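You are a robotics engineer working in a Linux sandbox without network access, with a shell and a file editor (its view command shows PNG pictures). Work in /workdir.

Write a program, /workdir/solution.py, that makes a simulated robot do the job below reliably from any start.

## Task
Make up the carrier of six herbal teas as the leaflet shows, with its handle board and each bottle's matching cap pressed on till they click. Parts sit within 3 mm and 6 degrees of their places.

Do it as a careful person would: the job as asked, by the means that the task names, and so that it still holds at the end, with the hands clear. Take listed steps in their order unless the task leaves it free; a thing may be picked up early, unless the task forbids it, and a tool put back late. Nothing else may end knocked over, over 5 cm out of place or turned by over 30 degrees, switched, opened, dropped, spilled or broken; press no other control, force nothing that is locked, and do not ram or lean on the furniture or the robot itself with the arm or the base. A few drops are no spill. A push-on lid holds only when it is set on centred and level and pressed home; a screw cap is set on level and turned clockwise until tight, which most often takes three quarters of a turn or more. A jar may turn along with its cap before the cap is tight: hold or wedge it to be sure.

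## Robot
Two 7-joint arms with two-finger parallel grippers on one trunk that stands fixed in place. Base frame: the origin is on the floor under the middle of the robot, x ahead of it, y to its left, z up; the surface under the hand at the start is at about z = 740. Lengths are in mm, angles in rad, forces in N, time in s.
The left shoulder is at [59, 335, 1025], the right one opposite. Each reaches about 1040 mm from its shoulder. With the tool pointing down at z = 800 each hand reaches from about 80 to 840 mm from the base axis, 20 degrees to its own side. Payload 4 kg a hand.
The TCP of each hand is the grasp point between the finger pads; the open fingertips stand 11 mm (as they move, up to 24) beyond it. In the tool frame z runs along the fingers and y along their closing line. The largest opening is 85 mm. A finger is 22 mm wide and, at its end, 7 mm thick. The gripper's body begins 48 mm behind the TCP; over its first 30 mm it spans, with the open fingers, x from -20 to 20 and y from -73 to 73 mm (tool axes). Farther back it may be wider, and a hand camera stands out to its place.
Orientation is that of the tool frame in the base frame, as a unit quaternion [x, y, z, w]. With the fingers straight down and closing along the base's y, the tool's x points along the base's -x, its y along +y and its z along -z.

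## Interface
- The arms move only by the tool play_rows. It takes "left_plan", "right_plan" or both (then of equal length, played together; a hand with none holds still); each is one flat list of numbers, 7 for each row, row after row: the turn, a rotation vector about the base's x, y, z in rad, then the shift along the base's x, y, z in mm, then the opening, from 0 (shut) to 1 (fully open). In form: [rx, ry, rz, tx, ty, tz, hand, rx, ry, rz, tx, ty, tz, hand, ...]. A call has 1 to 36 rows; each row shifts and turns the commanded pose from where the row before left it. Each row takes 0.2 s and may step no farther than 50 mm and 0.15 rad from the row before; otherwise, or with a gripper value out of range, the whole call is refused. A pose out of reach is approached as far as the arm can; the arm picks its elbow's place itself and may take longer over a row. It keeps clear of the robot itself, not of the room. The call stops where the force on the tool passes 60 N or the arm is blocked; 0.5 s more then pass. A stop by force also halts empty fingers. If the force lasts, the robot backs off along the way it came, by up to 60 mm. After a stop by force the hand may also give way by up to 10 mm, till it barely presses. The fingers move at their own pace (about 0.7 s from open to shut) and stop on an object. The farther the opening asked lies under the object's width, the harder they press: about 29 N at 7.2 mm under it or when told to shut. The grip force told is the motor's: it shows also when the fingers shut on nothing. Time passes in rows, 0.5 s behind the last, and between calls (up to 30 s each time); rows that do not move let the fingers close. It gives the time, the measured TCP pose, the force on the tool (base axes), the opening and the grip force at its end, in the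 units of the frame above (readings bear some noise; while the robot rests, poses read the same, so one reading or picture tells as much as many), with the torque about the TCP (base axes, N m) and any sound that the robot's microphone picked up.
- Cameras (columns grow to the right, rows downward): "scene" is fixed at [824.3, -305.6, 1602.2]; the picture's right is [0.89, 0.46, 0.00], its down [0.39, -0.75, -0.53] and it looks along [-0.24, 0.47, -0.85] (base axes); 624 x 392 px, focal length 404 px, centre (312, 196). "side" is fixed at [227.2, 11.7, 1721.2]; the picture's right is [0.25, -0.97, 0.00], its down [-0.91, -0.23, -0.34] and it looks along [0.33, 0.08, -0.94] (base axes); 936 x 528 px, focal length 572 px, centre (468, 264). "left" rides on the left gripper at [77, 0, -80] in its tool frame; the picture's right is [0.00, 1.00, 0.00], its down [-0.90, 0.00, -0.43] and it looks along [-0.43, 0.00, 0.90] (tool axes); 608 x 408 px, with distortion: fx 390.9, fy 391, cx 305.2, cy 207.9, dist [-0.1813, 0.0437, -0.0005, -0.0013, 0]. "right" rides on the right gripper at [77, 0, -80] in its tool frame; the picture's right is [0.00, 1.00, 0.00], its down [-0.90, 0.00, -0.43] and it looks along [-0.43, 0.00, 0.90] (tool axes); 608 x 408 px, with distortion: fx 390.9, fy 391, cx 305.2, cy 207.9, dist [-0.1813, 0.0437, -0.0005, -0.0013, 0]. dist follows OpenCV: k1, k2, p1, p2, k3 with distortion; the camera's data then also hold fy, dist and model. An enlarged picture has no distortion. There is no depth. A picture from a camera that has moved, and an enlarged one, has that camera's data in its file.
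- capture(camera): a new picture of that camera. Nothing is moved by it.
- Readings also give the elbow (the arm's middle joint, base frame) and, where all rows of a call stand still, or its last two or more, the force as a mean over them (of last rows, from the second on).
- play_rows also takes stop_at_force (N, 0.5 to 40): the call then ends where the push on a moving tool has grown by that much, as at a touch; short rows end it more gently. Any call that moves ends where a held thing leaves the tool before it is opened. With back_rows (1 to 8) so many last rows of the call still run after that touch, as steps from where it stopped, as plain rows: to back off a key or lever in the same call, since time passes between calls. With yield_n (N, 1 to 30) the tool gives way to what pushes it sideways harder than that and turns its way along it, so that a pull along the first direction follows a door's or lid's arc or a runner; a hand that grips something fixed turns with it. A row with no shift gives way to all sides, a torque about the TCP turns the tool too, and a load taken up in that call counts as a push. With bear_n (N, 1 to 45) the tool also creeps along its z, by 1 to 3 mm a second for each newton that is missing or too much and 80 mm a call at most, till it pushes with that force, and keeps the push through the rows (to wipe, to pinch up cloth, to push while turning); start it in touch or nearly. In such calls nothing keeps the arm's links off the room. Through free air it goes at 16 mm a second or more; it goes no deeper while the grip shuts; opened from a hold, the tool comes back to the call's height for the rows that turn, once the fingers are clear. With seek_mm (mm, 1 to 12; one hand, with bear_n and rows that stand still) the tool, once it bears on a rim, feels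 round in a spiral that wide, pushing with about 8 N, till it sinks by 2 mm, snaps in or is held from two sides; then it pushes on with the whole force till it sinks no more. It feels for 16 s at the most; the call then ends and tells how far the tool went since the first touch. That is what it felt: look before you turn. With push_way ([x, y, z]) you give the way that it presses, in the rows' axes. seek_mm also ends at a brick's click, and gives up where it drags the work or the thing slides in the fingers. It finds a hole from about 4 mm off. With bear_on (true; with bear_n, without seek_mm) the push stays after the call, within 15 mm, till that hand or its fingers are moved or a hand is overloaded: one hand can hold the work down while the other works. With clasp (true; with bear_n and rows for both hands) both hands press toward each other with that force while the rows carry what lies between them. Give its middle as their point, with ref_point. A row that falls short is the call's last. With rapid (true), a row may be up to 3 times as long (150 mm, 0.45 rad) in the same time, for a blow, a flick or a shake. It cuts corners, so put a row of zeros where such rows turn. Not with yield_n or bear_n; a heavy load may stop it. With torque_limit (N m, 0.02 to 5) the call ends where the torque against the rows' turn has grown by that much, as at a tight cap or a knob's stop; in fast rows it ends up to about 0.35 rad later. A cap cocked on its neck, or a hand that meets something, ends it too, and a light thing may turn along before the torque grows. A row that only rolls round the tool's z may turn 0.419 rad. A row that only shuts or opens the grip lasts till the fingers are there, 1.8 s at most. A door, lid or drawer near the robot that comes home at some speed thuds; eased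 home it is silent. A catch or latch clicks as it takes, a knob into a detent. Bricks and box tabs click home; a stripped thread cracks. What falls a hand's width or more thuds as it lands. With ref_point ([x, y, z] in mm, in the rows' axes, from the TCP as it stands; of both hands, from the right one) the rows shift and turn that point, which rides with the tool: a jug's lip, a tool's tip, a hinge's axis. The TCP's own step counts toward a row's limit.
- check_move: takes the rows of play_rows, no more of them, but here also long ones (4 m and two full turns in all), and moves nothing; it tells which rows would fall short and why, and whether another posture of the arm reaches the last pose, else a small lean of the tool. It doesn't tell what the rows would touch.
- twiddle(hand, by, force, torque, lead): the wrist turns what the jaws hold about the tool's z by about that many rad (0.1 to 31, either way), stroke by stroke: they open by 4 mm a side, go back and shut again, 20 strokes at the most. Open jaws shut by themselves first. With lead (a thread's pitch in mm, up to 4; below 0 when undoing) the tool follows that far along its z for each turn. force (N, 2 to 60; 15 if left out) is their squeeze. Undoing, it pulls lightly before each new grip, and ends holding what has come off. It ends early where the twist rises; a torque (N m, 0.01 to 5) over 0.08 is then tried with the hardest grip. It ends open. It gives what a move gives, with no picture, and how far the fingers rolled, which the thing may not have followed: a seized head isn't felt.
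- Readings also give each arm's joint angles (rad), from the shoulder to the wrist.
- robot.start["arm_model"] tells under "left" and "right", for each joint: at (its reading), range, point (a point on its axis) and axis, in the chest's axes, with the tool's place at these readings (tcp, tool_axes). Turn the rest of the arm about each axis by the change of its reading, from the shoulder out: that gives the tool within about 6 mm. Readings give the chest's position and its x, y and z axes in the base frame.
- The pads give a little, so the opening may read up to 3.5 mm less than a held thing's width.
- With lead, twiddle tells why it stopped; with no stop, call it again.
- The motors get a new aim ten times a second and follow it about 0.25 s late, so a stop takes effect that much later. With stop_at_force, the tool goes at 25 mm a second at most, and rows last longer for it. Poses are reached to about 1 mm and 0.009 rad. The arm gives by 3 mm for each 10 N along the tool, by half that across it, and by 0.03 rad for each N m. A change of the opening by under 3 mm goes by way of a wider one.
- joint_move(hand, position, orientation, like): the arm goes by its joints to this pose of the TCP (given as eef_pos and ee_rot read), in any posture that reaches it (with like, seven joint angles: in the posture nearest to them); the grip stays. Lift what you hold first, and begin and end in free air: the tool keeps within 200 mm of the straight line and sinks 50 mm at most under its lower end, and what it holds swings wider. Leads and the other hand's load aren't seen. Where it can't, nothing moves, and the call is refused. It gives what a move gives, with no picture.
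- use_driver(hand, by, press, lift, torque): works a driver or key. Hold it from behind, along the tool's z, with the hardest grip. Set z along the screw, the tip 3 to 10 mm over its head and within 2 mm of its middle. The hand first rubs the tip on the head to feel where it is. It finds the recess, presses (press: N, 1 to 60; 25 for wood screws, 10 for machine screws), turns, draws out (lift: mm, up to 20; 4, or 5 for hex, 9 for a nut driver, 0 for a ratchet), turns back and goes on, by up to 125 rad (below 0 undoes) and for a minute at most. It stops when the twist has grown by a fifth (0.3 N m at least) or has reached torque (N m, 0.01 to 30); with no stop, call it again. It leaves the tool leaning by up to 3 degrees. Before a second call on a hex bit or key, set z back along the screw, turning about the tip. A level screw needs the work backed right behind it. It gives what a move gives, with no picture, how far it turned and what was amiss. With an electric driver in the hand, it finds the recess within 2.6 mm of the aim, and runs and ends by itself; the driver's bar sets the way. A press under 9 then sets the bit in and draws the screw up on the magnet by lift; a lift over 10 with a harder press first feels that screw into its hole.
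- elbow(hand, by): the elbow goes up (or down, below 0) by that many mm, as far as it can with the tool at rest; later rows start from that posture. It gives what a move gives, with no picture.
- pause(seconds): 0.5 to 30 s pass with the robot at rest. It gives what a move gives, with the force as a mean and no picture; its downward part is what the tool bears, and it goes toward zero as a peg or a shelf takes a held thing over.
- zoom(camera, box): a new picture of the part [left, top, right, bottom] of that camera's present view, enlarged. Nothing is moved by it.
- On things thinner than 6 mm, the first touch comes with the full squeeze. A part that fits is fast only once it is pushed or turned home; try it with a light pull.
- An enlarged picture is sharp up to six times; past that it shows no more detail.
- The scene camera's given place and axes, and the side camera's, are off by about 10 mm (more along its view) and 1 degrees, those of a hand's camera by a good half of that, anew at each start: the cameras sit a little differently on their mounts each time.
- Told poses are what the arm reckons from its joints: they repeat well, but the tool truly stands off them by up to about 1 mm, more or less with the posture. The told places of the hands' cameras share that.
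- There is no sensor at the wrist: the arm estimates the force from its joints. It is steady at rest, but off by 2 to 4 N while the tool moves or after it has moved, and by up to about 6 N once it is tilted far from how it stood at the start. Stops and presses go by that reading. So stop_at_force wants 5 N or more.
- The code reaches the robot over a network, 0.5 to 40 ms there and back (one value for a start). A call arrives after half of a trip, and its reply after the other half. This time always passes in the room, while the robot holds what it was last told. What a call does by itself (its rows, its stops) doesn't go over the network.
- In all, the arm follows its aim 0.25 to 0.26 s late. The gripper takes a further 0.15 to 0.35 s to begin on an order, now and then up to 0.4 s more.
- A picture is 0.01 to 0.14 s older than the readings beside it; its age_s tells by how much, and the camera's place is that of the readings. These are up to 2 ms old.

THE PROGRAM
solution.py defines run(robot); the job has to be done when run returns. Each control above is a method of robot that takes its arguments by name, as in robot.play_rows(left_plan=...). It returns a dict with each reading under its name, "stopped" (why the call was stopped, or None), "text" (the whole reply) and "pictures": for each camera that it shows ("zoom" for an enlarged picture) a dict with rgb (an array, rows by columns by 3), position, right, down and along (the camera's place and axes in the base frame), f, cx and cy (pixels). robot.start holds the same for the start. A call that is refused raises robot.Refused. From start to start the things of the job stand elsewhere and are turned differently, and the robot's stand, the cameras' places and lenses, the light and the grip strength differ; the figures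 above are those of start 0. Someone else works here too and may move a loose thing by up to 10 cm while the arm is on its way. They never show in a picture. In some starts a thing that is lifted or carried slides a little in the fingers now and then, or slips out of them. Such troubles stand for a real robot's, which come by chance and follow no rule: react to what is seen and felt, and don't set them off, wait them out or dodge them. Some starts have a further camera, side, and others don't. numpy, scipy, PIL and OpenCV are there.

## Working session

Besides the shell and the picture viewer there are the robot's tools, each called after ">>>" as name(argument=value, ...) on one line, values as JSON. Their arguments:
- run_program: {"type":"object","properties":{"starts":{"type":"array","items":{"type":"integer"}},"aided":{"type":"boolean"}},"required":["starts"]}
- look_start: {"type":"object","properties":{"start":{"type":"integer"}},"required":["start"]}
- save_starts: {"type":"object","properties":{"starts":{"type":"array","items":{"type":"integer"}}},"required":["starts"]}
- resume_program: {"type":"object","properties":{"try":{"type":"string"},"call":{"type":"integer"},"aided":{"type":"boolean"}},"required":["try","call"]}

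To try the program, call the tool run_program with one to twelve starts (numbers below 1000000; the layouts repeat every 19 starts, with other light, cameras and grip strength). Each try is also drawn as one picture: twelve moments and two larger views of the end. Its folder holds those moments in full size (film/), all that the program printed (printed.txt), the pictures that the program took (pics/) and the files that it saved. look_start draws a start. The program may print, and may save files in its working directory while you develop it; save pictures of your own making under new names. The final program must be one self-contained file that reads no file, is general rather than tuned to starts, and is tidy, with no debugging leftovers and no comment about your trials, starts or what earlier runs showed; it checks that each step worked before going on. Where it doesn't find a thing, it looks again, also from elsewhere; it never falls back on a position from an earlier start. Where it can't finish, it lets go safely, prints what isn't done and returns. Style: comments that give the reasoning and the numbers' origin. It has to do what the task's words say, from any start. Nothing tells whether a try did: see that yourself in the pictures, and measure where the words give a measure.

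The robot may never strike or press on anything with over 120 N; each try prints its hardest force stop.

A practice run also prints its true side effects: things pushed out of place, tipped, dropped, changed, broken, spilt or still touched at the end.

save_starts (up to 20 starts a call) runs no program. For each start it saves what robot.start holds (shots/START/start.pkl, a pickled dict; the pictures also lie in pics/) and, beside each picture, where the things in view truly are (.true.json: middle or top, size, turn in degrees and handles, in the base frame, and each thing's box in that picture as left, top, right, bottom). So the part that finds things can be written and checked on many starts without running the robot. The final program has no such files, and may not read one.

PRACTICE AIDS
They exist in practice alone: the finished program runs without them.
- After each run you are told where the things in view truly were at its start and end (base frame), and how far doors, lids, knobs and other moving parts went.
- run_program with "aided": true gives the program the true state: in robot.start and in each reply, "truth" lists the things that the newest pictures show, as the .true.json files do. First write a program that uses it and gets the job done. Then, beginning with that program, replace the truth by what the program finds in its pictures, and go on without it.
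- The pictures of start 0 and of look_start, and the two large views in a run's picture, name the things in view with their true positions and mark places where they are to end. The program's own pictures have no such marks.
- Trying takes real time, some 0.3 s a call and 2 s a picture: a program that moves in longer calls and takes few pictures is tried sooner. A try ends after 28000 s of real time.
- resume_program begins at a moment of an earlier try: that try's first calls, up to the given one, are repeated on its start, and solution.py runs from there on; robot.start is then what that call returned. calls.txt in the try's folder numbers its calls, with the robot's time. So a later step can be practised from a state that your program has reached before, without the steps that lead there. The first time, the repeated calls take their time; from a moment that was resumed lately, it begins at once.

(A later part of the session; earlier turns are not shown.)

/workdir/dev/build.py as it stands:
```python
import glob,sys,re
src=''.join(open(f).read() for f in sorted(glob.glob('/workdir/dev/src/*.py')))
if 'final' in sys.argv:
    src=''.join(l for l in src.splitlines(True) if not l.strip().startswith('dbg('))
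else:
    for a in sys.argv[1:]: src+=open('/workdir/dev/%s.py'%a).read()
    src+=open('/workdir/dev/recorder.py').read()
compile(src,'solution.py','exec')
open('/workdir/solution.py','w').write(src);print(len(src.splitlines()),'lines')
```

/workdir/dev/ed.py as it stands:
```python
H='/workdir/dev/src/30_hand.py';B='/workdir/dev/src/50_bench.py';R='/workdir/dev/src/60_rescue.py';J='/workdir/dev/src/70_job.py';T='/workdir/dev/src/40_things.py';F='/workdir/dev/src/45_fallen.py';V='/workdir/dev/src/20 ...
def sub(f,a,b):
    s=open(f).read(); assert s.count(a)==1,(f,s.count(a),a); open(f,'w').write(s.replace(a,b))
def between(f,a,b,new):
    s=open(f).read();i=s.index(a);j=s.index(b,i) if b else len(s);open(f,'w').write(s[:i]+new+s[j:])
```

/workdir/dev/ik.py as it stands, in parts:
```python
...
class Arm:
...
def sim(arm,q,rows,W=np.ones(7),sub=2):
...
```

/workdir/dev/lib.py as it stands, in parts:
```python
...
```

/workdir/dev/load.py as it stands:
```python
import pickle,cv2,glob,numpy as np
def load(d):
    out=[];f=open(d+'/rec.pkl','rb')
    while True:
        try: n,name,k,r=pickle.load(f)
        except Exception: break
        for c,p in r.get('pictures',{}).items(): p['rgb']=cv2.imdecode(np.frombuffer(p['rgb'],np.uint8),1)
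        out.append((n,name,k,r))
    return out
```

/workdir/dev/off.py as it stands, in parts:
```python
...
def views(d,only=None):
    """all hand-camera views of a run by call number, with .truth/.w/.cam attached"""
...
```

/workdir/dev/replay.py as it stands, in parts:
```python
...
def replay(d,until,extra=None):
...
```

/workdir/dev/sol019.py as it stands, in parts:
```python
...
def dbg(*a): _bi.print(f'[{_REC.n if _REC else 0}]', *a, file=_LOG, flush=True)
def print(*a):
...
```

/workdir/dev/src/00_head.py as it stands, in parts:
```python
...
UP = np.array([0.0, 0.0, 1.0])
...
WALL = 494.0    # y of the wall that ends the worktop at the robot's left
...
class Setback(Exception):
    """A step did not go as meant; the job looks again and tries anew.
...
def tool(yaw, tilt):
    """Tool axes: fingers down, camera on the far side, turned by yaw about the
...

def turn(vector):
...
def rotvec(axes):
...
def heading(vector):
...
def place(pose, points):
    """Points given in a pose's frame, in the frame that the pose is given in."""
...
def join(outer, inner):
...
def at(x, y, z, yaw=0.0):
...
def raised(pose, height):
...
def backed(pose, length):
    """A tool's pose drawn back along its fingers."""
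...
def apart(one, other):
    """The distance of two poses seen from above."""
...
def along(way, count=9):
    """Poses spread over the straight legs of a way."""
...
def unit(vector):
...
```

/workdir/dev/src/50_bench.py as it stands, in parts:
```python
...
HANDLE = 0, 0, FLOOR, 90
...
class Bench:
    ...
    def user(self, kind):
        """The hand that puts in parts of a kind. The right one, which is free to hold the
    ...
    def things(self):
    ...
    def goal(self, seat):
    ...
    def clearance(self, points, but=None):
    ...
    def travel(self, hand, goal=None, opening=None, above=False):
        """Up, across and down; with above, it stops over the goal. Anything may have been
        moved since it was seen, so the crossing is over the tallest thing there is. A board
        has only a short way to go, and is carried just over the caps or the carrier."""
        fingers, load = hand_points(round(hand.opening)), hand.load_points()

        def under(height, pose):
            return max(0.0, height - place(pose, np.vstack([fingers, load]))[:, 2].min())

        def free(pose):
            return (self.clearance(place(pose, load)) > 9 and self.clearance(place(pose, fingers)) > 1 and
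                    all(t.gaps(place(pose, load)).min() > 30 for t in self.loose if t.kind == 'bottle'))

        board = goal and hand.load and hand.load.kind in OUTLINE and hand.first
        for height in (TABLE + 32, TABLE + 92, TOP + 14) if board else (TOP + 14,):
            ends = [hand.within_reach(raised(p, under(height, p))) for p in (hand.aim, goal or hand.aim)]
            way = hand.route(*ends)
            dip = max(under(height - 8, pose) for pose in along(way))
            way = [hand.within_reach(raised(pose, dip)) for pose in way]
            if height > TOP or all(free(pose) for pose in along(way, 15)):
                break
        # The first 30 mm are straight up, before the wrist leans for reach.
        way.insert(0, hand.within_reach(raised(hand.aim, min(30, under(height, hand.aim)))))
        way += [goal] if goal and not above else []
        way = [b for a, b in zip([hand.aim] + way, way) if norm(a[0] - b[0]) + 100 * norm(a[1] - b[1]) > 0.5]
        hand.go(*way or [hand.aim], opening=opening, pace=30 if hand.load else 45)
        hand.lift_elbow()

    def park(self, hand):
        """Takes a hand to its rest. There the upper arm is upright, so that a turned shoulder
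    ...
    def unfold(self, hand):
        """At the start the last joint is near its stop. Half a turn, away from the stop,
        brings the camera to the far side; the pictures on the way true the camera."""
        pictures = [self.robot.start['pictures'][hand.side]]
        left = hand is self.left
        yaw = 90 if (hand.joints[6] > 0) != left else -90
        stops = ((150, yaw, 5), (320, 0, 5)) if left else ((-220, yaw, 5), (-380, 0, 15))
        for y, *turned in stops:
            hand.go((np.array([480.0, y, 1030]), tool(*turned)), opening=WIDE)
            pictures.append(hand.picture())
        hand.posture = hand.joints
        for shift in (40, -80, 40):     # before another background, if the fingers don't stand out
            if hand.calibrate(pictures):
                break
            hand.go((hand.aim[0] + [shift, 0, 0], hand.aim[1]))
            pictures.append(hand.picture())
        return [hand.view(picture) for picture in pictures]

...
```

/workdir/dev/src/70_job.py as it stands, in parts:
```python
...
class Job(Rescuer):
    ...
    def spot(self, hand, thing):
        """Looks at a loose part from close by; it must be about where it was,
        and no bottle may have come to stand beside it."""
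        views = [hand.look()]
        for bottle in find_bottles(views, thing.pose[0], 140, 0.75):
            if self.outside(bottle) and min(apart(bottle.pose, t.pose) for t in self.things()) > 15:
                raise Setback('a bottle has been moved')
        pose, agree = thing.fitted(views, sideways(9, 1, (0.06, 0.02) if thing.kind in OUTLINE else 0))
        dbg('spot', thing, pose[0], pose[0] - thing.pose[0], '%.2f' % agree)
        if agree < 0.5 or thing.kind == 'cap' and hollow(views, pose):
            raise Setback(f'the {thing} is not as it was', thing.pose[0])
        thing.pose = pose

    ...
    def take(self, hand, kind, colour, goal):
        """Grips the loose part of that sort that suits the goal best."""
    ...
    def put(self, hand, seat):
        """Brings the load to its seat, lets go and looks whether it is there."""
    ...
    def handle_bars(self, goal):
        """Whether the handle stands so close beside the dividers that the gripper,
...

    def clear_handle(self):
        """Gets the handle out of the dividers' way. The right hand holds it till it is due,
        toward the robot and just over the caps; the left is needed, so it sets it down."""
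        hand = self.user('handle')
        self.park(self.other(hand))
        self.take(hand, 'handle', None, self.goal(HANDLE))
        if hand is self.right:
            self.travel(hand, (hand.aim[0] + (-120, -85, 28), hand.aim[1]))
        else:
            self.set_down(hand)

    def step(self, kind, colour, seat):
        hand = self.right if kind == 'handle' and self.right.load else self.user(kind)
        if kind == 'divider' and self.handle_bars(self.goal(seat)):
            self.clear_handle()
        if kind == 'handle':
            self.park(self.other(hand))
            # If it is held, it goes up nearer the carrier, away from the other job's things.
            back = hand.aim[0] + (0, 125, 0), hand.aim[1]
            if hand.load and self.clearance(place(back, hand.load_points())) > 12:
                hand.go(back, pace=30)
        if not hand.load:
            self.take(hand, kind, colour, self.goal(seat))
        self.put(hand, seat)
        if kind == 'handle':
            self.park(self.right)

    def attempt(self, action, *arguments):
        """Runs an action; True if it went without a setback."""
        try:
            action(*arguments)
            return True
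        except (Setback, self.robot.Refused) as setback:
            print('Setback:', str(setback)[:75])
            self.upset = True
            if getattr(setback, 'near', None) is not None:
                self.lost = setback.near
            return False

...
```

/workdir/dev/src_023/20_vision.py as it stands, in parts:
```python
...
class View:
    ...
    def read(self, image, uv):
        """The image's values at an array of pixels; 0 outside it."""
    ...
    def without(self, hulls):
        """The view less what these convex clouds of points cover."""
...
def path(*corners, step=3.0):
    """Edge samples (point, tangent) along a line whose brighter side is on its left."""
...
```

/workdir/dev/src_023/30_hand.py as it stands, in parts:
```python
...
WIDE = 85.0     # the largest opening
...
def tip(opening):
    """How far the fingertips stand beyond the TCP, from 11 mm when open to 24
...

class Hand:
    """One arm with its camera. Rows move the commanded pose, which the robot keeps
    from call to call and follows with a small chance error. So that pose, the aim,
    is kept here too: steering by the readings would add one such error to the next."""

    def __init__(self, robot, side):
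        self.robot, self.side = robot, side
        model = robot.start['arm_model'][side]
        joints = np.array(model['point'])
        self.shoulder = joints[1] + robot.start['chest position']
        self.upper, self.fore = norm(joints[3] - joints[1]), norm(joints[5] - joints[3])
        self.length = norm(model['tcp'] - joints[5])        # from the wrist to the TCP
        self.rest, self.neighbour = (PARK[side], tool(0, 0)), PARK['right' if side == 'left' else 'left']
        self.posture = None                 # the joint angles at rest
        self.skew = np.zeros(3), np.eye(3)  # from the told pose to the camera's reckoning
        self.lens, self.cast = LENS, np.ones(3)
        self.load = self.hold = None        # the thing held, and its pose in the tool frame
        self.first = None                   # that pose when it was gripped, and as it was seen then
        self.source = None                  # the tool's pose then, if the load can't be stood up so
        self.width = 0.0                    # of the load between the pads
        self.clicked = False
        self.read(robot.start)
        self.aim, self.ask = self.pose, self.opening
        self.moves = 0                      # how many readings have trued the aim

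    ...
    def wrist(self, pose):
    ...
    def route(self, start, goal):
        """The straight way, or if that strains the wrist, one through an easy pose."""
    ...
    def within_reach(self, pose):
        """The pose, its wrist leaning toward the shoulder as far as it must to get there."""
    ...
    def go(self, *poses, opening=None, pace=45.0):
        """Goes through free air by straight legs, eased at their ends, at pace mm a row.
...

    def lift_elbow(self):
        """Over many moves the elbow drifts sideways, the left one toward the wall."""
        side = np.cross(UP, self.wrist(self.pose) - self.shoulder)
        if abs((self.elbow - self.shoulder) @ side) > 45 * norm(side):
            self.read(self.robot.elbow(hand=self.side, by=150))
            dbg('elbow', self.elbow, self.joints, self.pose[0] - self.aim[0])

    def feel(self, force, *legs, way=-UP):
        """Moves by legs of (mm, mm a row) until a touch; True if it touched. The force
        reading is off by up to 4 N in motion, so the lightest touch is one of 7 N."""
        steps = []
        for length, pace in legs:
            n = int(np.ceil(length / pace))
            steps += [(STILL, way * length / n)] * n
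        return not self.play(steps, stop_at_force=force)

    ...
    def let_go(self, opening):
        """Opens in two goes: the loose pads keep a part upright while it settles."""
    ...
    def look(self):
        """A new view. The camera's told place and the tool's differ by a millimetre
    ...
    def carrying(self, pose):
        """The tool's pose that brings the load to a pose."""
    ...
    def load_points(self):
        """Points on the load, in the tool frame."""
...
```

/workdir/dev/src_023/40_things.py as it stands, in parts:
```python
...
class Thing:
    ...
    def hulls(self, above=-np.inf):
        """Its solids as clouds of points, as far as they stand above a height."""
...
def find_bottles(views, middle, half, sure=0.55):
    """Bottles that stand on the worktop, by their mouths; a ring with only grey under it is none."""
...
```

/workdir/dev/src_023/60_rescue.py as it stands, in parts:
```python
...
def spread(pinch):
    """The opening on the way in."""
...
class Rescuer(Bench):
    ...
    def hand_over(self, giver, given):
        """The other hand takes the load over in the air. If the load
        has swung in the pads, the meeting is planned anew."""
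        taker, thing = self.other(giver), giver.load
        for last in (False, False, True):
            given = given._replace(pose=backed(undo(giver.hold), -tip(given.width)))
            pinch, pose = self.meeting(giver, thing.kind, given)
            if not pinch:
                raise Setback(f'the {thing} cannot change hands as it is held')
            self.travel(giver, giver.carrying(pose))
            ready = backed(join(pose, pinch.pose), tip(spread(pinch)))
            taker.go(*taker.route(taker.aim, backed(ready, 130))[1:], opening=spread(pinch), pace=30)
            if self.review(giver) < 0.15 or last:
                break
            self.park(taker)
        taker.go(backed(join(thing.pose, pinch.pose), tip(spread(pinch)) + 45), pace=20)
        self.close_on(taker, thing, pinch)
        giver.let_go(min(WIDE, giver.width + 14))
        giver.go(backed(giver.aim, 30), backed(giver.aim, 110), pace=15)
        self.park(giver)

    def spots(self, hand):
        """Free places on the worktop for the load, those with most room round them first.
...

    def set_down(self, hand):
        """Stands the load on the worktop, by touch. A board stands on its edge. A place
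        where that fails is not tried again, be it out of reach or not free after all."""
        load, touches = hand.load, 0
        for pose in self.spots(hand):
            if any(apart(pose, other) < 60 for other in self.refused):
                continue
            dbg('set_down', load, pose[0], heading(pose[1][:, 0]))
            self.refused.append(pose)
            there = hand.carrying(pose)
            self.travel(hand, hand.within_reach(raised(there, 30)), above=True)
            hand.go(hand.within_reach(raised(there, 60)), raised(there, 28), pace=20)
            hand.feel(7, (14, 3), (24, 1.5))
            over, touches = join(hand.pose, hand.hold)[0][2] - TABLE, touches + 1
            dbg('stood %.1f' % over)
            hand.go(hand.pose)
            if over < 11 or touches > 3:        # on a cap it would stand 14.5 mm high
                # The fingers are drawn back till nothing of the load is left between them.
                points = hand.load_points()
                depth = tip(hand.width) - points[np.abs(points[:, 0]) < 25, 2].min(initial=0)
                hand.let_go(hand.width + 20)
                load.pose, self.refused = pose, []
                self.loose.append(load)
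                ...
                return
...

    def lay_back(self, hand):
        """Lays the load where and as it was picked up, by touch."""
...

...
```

```bash
cd /workdir/dev && cat mp.py && ls ../runs/028_start102/pics | sed -n 1,40p | tr '\n' ' '
```

```text
"""mp.py RUN:n RUN:n ... : montage of pictures at or after these calls"""
from lib import *
ims=[];lab=[];cache={}
for a in sys.argv[1:]:
    d,ns=a.split(':');d=glob.glob('/workdir/runs/%s_start%s'%tuple(d.split('_')))[0]
    S=shots(d)
    for n in ns.split(','):
        s=next(s for s in S if s['n']>=int(n));ims.append((255*(s['pic']['rgb']/255.)**.7).astype(np.uint8));lab.append(d.split('start')[1]+':%d'%s['n'])
mont(ims,'/workdir/v/m.png',3,0.85,lab)
```

```bash
cd /workdir/dev && cat replay.py | head -50; cat data.py | head -40; python mp.py 028_45:177,213 028_26:230 028_7:77 028_102:77 028_102:57
```

```text
"""replays a recorded run through the current source; stops (raises Stop) when call `until` is asked for"""
from lib import *
class Stop(BaseException): pass
class Replay:
    class Refused(Exception): pass
    def __init__(s,d,until):
        s.L=load(d);s.start=s.L[0][3];s.n=0;s.until=until
    def __getattr__(s,name):
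        def call(**k):
            s.n+=1
            if s.n>=s.until or s.n>=len(s.L): raise Stop()
            n,nm,kk,r=s.L[s.n]
            if nm!=name: print('DIVERGED at',n,nm,name);raise Stop()
            if 'refused' in r: raise s.Refused(r['refused'])
            return r
        return call
def replay(d,until,extra=None):
    import lib
    if extra: exec(open('/workdir/dev/%s.py'%extra).read(),lib.__dict__)
    r=Replay(d,until);job=lib.Job(r)
    try: job.work()
    except Stop: pass
    job.robot=job.left.robot=job.right.robot=None
    return job,r
import sys,glob,pickle,numpy as np,cv2
sys.path.insert(0,'/workdir/dev')
from load import load
from scipy.spatial.transform import Rotation as Rot
def shots(d):
    """list of dicts: n, cam, pic, tcp, R, opening, truth"""
    out=[];last={}
    for n,name,k,r in load(d):
        if 'left_eef_pos' in r: last=r
        for c,p in r.get('pictures',{}).items():
            cam=k.get('camera',c)
            e=dict(n=n,cam=cam,pic=p,truth=r.get('truth'),zoom=c=='zoom')
            if cam in('left','right'):
                e.update(tcp=np.array(last[cam+'_eef_pos']),R=Rot.from_quat(last[cam+'_ee_rot']).as_matrix(),w=last[cam+'_opening'])
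            out.append(e)
    return out
```

View /workdir/v/m.png

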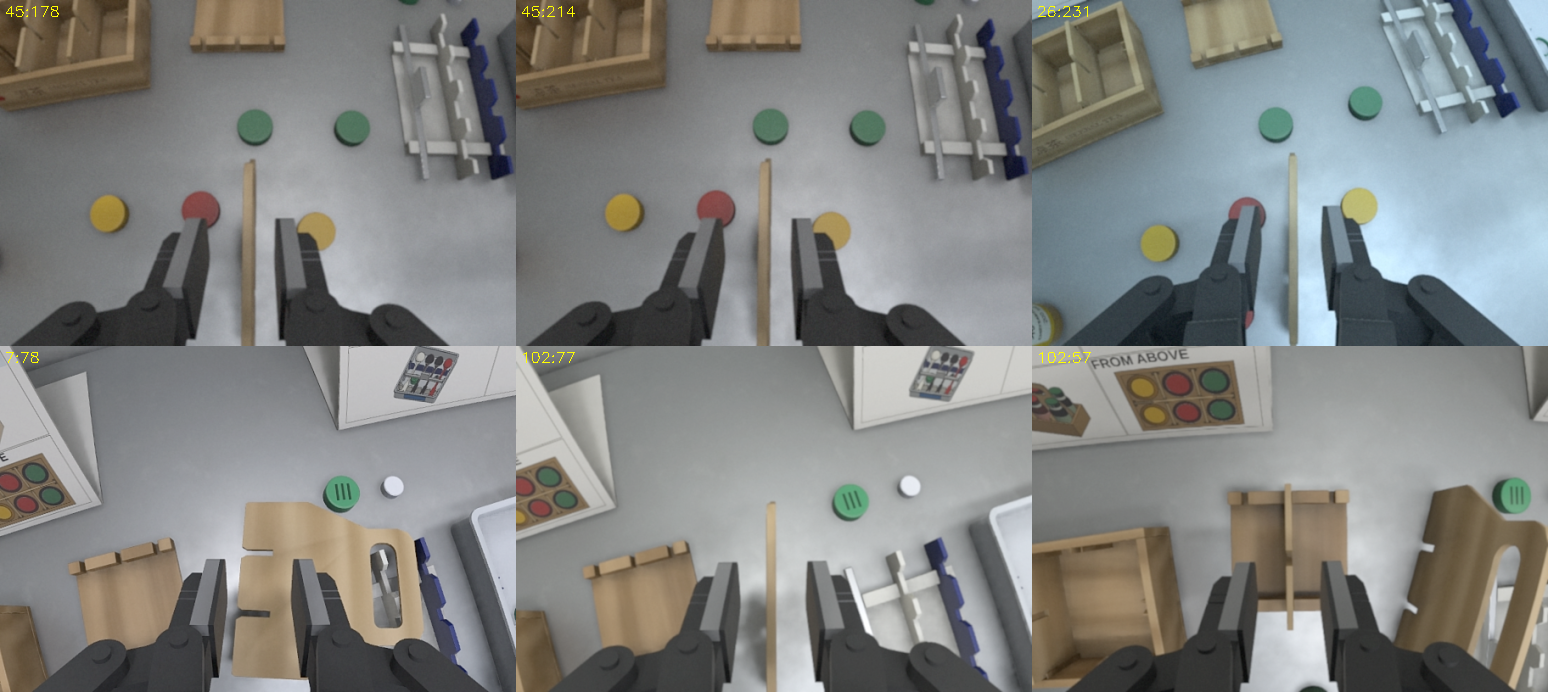

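```bash
cd /workdir/dev && cat > /tmp/r1.py <<'EOF'
import sys;sys.path.insert(0,'/workdir/dev')
import lib
from replay import *
_fb=lib.find_bottles
def fb(views,middle,half,sure=0.55):
    r=_fb(views,middle,half,sure)
    if len(views)==1 and r:
        v=views[0]
        for b in r:
            m=place(b.pose,(0,0,124));g=v.eye+(m-v.eye)*(754.5-v.eye[2])/(m[2]-v.eye[2])
            print('bottle?',b,b.pose[0].round(),'eye',v.eye.round(),'ray hits cap level at',g.round())
    return r
lib.find_bottles=fb
job,r=replay('../runs/028_start26',233)
print([(str(t),t.pose[0].round()) for t in job.loose if t.kind=='cap'])
EOF
time python /tmp/r1.py 2>&1 | tail -8; sed -n 1,110p src/20_vision.py
```

```text
Setback: the handle is not as it was
Setback: the arm fell short
bottle? green bottle [ 468. -131.  740.] eye [ 447.  -76. 1093.] ray hits cap level at [ 479. -157.  754.]
Setback: a bottle has been moved
[('yellow cap', array([ 495.,   55.,  739.])), ('yellow cap', array([ 480., -157.,  740.])), ('red cap', array([408.,  -6., 740.])), ('red cap', array([500., -42., 740.])), ('green cap', array([ 805., -316.,  739.])), ('green cap', array([591., -95., 739.])), ('green cap', array([ 591., -202.,  740.]))]


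# ---------------------------------------------------------------- pictures

# Mixes of red, green and blue in which a thing's edges stand out. Those for wood and
# for the caps sum to 0, so that grey things and their shadows vanish in them.
GREY, BLUE, WOOD = (1 / 3, 1 / 3, 1 / 3), (0, 0, 1), (1, 0, -1)
TINT = {'yellow': (0.6, 0.4, -1), 'red': (1, -0.5, -0.5), 'green': (-1.4, 1.4, 0)}


def colour_cast(pictures):
    """A camera's colour of grey: most of what it sees is the grey worktop."""
    rgb = np.vstack([p['rgb'][::4, ::4].reshape(-1, 3) for p in pictures]).astype(float)
    rgb = rgb[(rgb.min(1) > 30) & (rgb.max(1) < 240) & (rgb.min(1) > 0.65 * rgb.max(1))]
    return np.median(rgb / rgb.mean(1, keepdims=True), 0)


class View:
    """A picture with its colour cast taken out, its camera's pose and its hand's."""

    def __init__(self, picture, cast, camera, hand=None):
        self.lens, self.tool = picture, hand
        self.eye, self.axes = camera
        rgb = np.minimum(picture['rgb'] / cast, 255 / cast.max()).astype(np.float32)
        self.rgb = cv2.GaussianBlur(rgb, (0, 0), 0.7)
        self.clear = np.ones(rgb.shape[:2], np.float32)     # 0 where something known is in the way

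    def pixels(self, points):
        d = (points - self.eye) @ self.axes
        x, y = (d[..., k] / np.maximum(d[..., 2], 1.0) for k in (0, 1))
        if 'dist' in self.lens:
            k1, k2, p1, p2, k3 = self.lens['dist']
            r2 = np.minimum(x * x + y * y, 2.0)
            k = 1 + r2 * (k1 + r2 * (k2 + r2 * k3))
            x, y = (x * k + 2 * p1 * x * y + p2 * (r2 + 2 * x * x),
                    y * k + p1 * (r2 + 2 * y * y) + 2 * p2 * x * y)
        f = self.lens['f']
        uv = np.stack([self.lens['cx'] + f * x, self.lens['cy'] + self.lens.get('fy', f) * y], -1)
        return np.clip(uv, -9999, 9999)

    def across(self, points, tangents):
        """Pixels of edge points, and the edges' left in the picture."""
        uv = self.pixels(points)
        ahead = self.pixels(points + 0.2 * tangents) - uv
        return uv, ahead[..., ::-1] * [1, -1] / (norm(ahead, axis=-1, keepdims=True) + 1e-9)

    def scale(self, point):
        """Pixels a mm at a point."""
        return self.lens['f'] / norm(point - self.eye)

    def read(self, image, uv):
        """The image's values at an array of pixels; 0 outside it."""
        grid = uv.reshape(-1, uv.shape[-2], 2).astype(np.float32)
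        values = cv2.remap(image, grid[..., 0], grid[..., 1], cv2.INTER_LINEAR)
        return values.reshape(uv.shape[:-1] + image.shape[2:])

    def sees(self, uv):
        return self.read(self.clear, uv) > 0.999

    def colours(self, points):
        uv = self.pixels(points)
        return self.read(self.rgb, uv)[self.sees(uv)]

    def channel(self, mix):
        """One mix of the colours, or with None all three."""
        return self.rgb if mix is None else self.rgb @ np.array(mix, np.float32)

    def without(self, hulls):
        """The view less what these convex clouds of points cover."""
        view = copy.copy(self)
        view.clear = self.clear.copy()
        for points in hulls:
            if ((points - self.eye) @ self.axes[:, 2]).min() > 5:
                corners = cv2.convexHull(self.pixels(points).round().astype(np.int32))
                cv2.fillConvexPoly(view.clear, corners, 0)
        return view


def nearest(views, point, count):
    return sorted(views, key=lambda view: norm(view.eye - point))[:count]


def path(*corners, step=3.0):
    """Edge samples (point, tangent) along a line whose brighter side is on its left."""
    rows = []
    for a, b in zip(np.array(corners[:-1], float), np.array(corners[1:], float)):
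        length = norm(b - a)
        n = max(1, int(length / step))
        rows += [np.r_[a + (b - a) * (k + 0.5) / n, (b - a) / length] for k in range(n)]
    return np.array(rows)


def ring(radius, z, sense=1):
    """A level circle's edge samples; sense 1 if it is brighter inside, -1 if outside."""
    a = np.arange(48) * 2 * np.pi / 48
    return np.c_[radius * np.cos(a), radius * np.sin(a), z + 0 * a,
                 -sense * np.sin(a), sense * np.cos(a), 0 * a]


def rings(circles):
    """Points on level circles, each given as (radius, z)."""
    return np.vstack([ring(radius, z)[:, :3] for radius, z in circles])


def fit(views, edges, mix, pose, slack, reach=2.5):
    """Moves a pose till a shape's edges lie on those of the pictures. edges(eye)
    gives those seen from there, slack is how far the pose may be off along and
    about its own axes (mm, rad), reach how far an edge is sought (mm).
    Gives the pose and the share of the edges in view that agree with it: those within
    0.8 pixels or 0.5 mm. A shape of which under a quarter is in view counts for less."""
real	1m22.598s
user	1m21.581s
sys	0m4.144s
```

```bash
cd /workdir/dev && cat > /tmp/e2.py <<'EOF'
import sys; sys.path.insert(0,'/workdir/dev')
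from ed import *
# ---- elbow
sub(H,'''class Hand:
''','''def bent(points, axes, angles):
    """An arm's joints, each a point and an axis, after they have turned by these angles."""
    points, axes = points.copy(), axes.copy()
    for k, by in enumerate(angles):
        twist = turn(by * axes[k]).T
        points[k:], axes[k:] = (points[k:] - points[k]) @ twist + points[k], axes[k:] @ twist
    return points, axes


class Hand:
''')
sub(H,'''        joints = np.array(model['point'])
        self.shoulder = joints[1] + robot.start['chest position']
''','''        joints, chest = np.array(model['point']), robot.start['chest position']
        self.chain = bent(joints + chest, np.array(model['axis'], float), -np.array(model['at']))
        self.shoulder = joints[1] + chest
''')
between(H,"    def lift_elbow(self):","    def feel(",'''    def astray(self, elbow, pose):
        """How far the elbow is to the left of the upright plane through shoulder and wrist."""
        return (elbow - self.shoulder) @ unit(np.cross(UP, self.wrist(pose) - self.shoulder))

    def safe_steps(self, way):
        """How many steps of a way the elbow allows. The arm makes each with the least turn of
        its joints, so the elbow drifts sideways; 70 mm from the wall the arm would touch it."""
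        points, axes = bent(*self.chain, self.joints)
        for k, (before, after) in enumerate(zip(way, way[1:])):
            effects = np.c_[np.cross(axes, before[0] - points), axes].T
            step = np.r_[after[0] - before[0], rotvec(after[1] @ before[1].T)]
            points, axes = bent(points, axes, np.linalg.pinv(effects) @ step)
            if k > 2 and points[3][1] > WALL - 100 and self.astray(points[3], after) > 25:
                return k
        return len(way)

    def sweep(self, poses, **options):
        """Goes a long way, and sets the elbow upright wherever it nears the wall, and at the end."""
        while poses:
            way = along([self.aim] + poses, 30)
            count = self.safe_steps(way)
            halt = way[count:count + 1]
            self.go(*poses[:count // 30], *halt, **options)
            poses = poses[count // 30:]
            if halt or abs(self.astray(self.elbow, self.pose)) > 45:
                dbg('elbow', 'HALT' if halt else '', self.elbow, self.joints)
                self.read(self.robot.elbow(hand=self.side, by=150))

''')
sub(B,'''        hand.go(*way or [hand.aim], opening=opening, pace=30 if hand.load else 45)
        hand.lift_elbow()
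''','''        hand.sweep(way or [hand.aim], opening=opening, pace=30 if hand.load else 45)
''')
sub(R,"taker.go(*taker.route(taker.aim, backed(ready, 130))[1:], opening=spread(pinch), pace=30)","taker.sweep(taker.route(taker.aim, backed(ready, 130))[1:], opening=spread(pinch), pace=30)")
# ---- set down, put back
between(R,"    def set_down(self, hand):","    def lay_back(",'''    def touch_down(self, hand, pose):
        """Lowers the load by touch to a pose; True if it gets there. On a
        cap, or on the rack's rails, it would stand 14 mm higher."""
        hand.go(raised(hand.carrying(pose), 28), pace=20)
        hand.feel(7, (10, 3), (28, 1.5))
        over = (join(hand.pose, hand.hold)[0] - pose[0])[2]
        dbg('stood %.1f' % over)
        hand.go(hand.pose)
        return over < 11

    def leave(self, hand, pose):
        """Lets go of the load at a pose, and draws the fingers back till none of it is between them."""
        load, points = hand.load, hand.load_points()
        depth = tip(hand.width) - points[np.abs(points[:, 0]) < 25, 2].min(initial=0)
        hand.let_go(hand.width + 20)
        load.pose = pose
        self.loose.append(load)
        clear = backed(hand.aim, np.clip(depth + 8, 25, 80))
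        hand.go(clear, hand.within_reach(raised(clear, 20)), pace=12)

    def set_down(self, hand):
        """Stands the load on the worktop, a board on its edge. A place where that
        fails is not tried again, be it out of reach or not free after all."""
        untried = (p for p in self.spots(hand) if all(apart(p, other) > 60 for other in self.refused))
        for touches, pose in enumerate(untried):
            dbg('set_down', hand.load, pose[0], heading(pose[1][:, 0]))
            self.refused.append(pose)
            there = hand.carrying(pose)
            self.travel(hand, hand.within_reach(raised(there, 30)), above=True)
            hand.go(hand.within_reach(raised(there, 60)), pace=20)
            if self.touch_down(hand, pose) or touches > 2:
                self.refused = []
                self.leave(hand, pose)
                return
        raise Setback(f'there is no free place for the {hand.load}')

    def put_back(self, hand):
        """Puts a board back in its slot of the rack, which has half a millimetre of play each way."""
        pose = hand.load.pose
        self.travel(hand, raised(hand.carrying(pose), 30), above=True)
        for miss in (0, 0.7, -0.7, 0, 1.4, -1.4, 0.35, -0.35, 2.1, -2.1):
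            if self.touch_down(hand, join(pose, at(0, miss, 0))):
                self.leave(hand, pose)
                return
        raise Setback(f'the {hand.load} does not go back into the rack')

''')
between(J,"    def clear_handle(self):","    def attempt(",'''    def clear_handle(self):
        """The right hand holds the handle out of the dividers' way till
        it is due: toward the robot, just over the caps."""
        right, handle = self.right, next(t for t in self.loose if t.kind == 'handle')
        self.park(self.left)
        self.take(right, 'handle', None, self.goal(HANDLE) if self.user('handle') is right else handle.pose)
        self.travel(right, (right.aim[0] + (-120, -85, 28), right.aim[1]))

    def ready_handle(self, hand):
        """Clears the way for the hand that puts the handle in, and gives it back if the other holds it."""
        other = self.other(hand)
        if other.load:
            self.park(hand)
            self.put_back(other)
        self.park(other)
        # If it is held, it goes up nearer the carrier, away from the other job's things.
        back = hand.aim[0] + (0, 125, 0), hand.aim[1]
        if hand.load and self.clearance(place(back, hand.load_points())) > 12:
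            hand.go(back, pace=30)

    def step(self, kind, colour, seat):
        hand = self.user(kind)
        if kind == 'divider' and self.handle_bars(self.goal(seat)):
            self.clear_handle()
        if kind == 'handle':
            self.ready_handle(hand)
        if not hand.load:
            self.take(hand, kind, colour, self.goal(seat))
        self.put(hand, seat)
        if kind == 'handle':
            self.park(self.right)

''')
sub(J,'''        views = [hand.look()]
        for bottle in find_bottles(views, thing.pose[0], 140, 0.75):
''','''        views = [hand.look()]
        # From one height a cap looks just like a bottle's mouth, so the known caps are left out.
        caps = [hull for t in self.loose if t.kind == 'cap' for hull in t.hulls()]
        for bottle in find_bottles([views[0].without(caps)], thing.pose[0], 140, 0.75):
''')
EOF
python /tmp/e2.py && grep -n "lift_elbow" src/* ; cat > /tmp/t2.py <<'EOF'
import sys;sys.path.insert(0,'/workdir/dev')
from ik import *
class Fake:
    def __init__(s,start): s.start=start
for d in sorted(glob.glob('../runs/020_start*'))+['../runs/028_start102','../runs/028_start20']:
    L=load(d);arm=Arm(L[0][3],'left');h=Hand(Fake(L[0][3]),'left');prev=L[0][3];out=[];T=0;N=0
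    for n,name,k,r in L[1:]:
        if 'refused' in r or 'left_joint angles' not in r: continue
        if 'left_plan' in k:
            rows=np.array(k['left_plan']).reshape(-1,7)
            if norm(rows[:,3:6],axis=1).sum()>80:
                h.read(prev);way=[h.pose]
                for row in rows:
                    for _ in range(3): way.append((way[-1][0]+row[3:6]/3,turn(row[:3]/3)@way[-1][1]))
                q,E=sim(arm,np.array(h.joints),rows)
                t0=time.time();c=h.safe_steps(way);T+=time.time()-t0;N+=len(way)
                if E[:,1].max()>392 or c<len(way): out.append('%d: max %.0f end %.0f/%.0f cut %d/%d'%(n,E[:,1].max(),E[-1,1],r['left_elbow'][1],c,len(way)))
        prev=r
    print(d[8:],'%.2f ms/step'%(T/N*1000),out)
EOF
python /tmp/t2.py
```

```text
020_start83 0.39 ms/step []
020_start84 0.40 ms/step []
020_start85 0.39 ms/step ['96: max 434 end 434/433 cut 12/22']
020_start86 0.33 ms/step []
020_start87 0.39 ms/step ['473: max 407 end 407/409 cut 72/85', '486: max 406 end 406/407 cut 26/34', '487: max 406 end 332/332 cut 3/43']
020_start88 0.36 ms/step []
020_start89 0.35 ms/step []
020_start90 0.28 ms/step []
020_start91 0.29 ms/step []
020_start92 0.35 ms/step []
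020_start93 0.35 ms/step ['5: max 392 end 333/332 cut 40/40']
020_start94 0.34 ms/step []
028_start102 0.21 ms/step ['84: max 457 end 457/428 cut 48/64', '88: max 424 end 49/50 cut 3/46', '132: max 459 end 459/439 cut 46/64', '136: max 429 end 109/103 cut 3/58', '180: max 408 end 408/423 cut 74/82']
028_start20 0.26 ms/step ['5: max 422 end 330/329 cut 3/40', '84: max 455 end 455/440 cut 40/55', '88: max 443 end 330/335 cut 3/55', '228: max 483 end 473/441 cut 60/85', '232: max 441 end 274/274 cut 3/100', '233: max 407 end 398/401 cut 65/91']
```

```bash
cd /workdir/dev && cat > /tmp/e3.py <<'EOF'
import sys; sys.path.insert(0,'/workdir/dev')
from ed import *
sub(H,"if k > 2 and points[3][1] > WALL - 100","if points[3][1] > WALL - 100")
between(H,"    def sweep(self","    def feel(",'''    def sweep(self, poses, **options):
        """Goes a long way, and sets the elbow upright where it nears the wall and at the end."""
        for last in (False, False, False, False, True):
            way = along([self.aim] + poses, 30)
            count = len(way) if last else self.safe_steps(way)
            halt, legs = way[count:count + 1], count // 30
            self.go(*poses[:legs], *halt, **options)
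            if halt or abs(self.astray(self.elbow, self.pose)) > 45:
                dbg('elbow', 'HALT' if halt else '', self.elbow, self.joints)
                self.read(self.robot.elbow(hand=self.side, by=150))
            if not halt:
                break
            poses = poses[legs:]

''')
sub(B,"hand.go((np.array([480.0, y, 1030]), tool(*turned)), opening=WIDE)","hand.sweep([(np.array([480.0, y, 1030]), tool(*turned))], opening=WIDE)")
EOF
python /tmp/e3.py && python build.py short && cat > /tmp/t3.py <<'EOF'
import sys;sys.path.insert(0,'/workdir/dev')
import lib
from lib import *
print(open('/workdir/dev/same.py').read()[:1500])
EOF
python /tmp/t3.py
```

```text
2297 lines
"""replays a recorded run through the current source and reports calls that differ: same.py RUN until [harness..]"""
import glob,sys,time
sys.path.insert(0,'/workdir/dev')
from load import load
src=''.join(open(f).read() for f in sorted(glob.glob('/workdir/dev/src/*.py')))
if '-novia' in sys.argv: src=src.replace('hand.posture[0]) > 0.8','hand.posture[0]) > 99').replace('np.clip(depth + 8, 25, 80)','25')
for a in sys.argv[3:]:
    if a[0]!='-': src+=open('/workdir/dev/%s.py'%a).read()
G={'dbg':lambda *a:None}
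exec(compile(src,'all','exec'),G)
import numpy as np
class Stop(BaseException): pass
class Replay:
    class Refused(Exception): pass
    def __init__(s,d,until): s.L=load(d);s.start=s.L[0][3];s.n=0;s.until=until;s.bad=0
    def __getattr__(s,name):
        def call(**k):
            s.n+=1
            if s.n>=s.until or s.n>=len(s.L): raise Stop()
            n,nm,kk,r=s.L[s.n]
            if nm!=name or set(k)!=set(kk): print('DIVERGED at',n,nm,name,list(k),list(kk));raise Stop()
            for key in k:
                a,b=k[key],kk[key]
                if isinstance(a,list):
                    if len(a)!=len(b) or np.abs(np.subtract(a,b)).max()>0.02:
                        print('differs',n,key,len(a)//7,len(b)//7,np.round(np.reshape(a,(-1,7)).sum(0)-np.reshape(b,(-1,7)).sum(0),2) if 'plan' in key else '');s.bad+=1
                        if s.bad>8: raise Stop()
                elif a!=b: print('differs',n,key,a,b)
            if 'refused' in r: raise s.Refused(r
```

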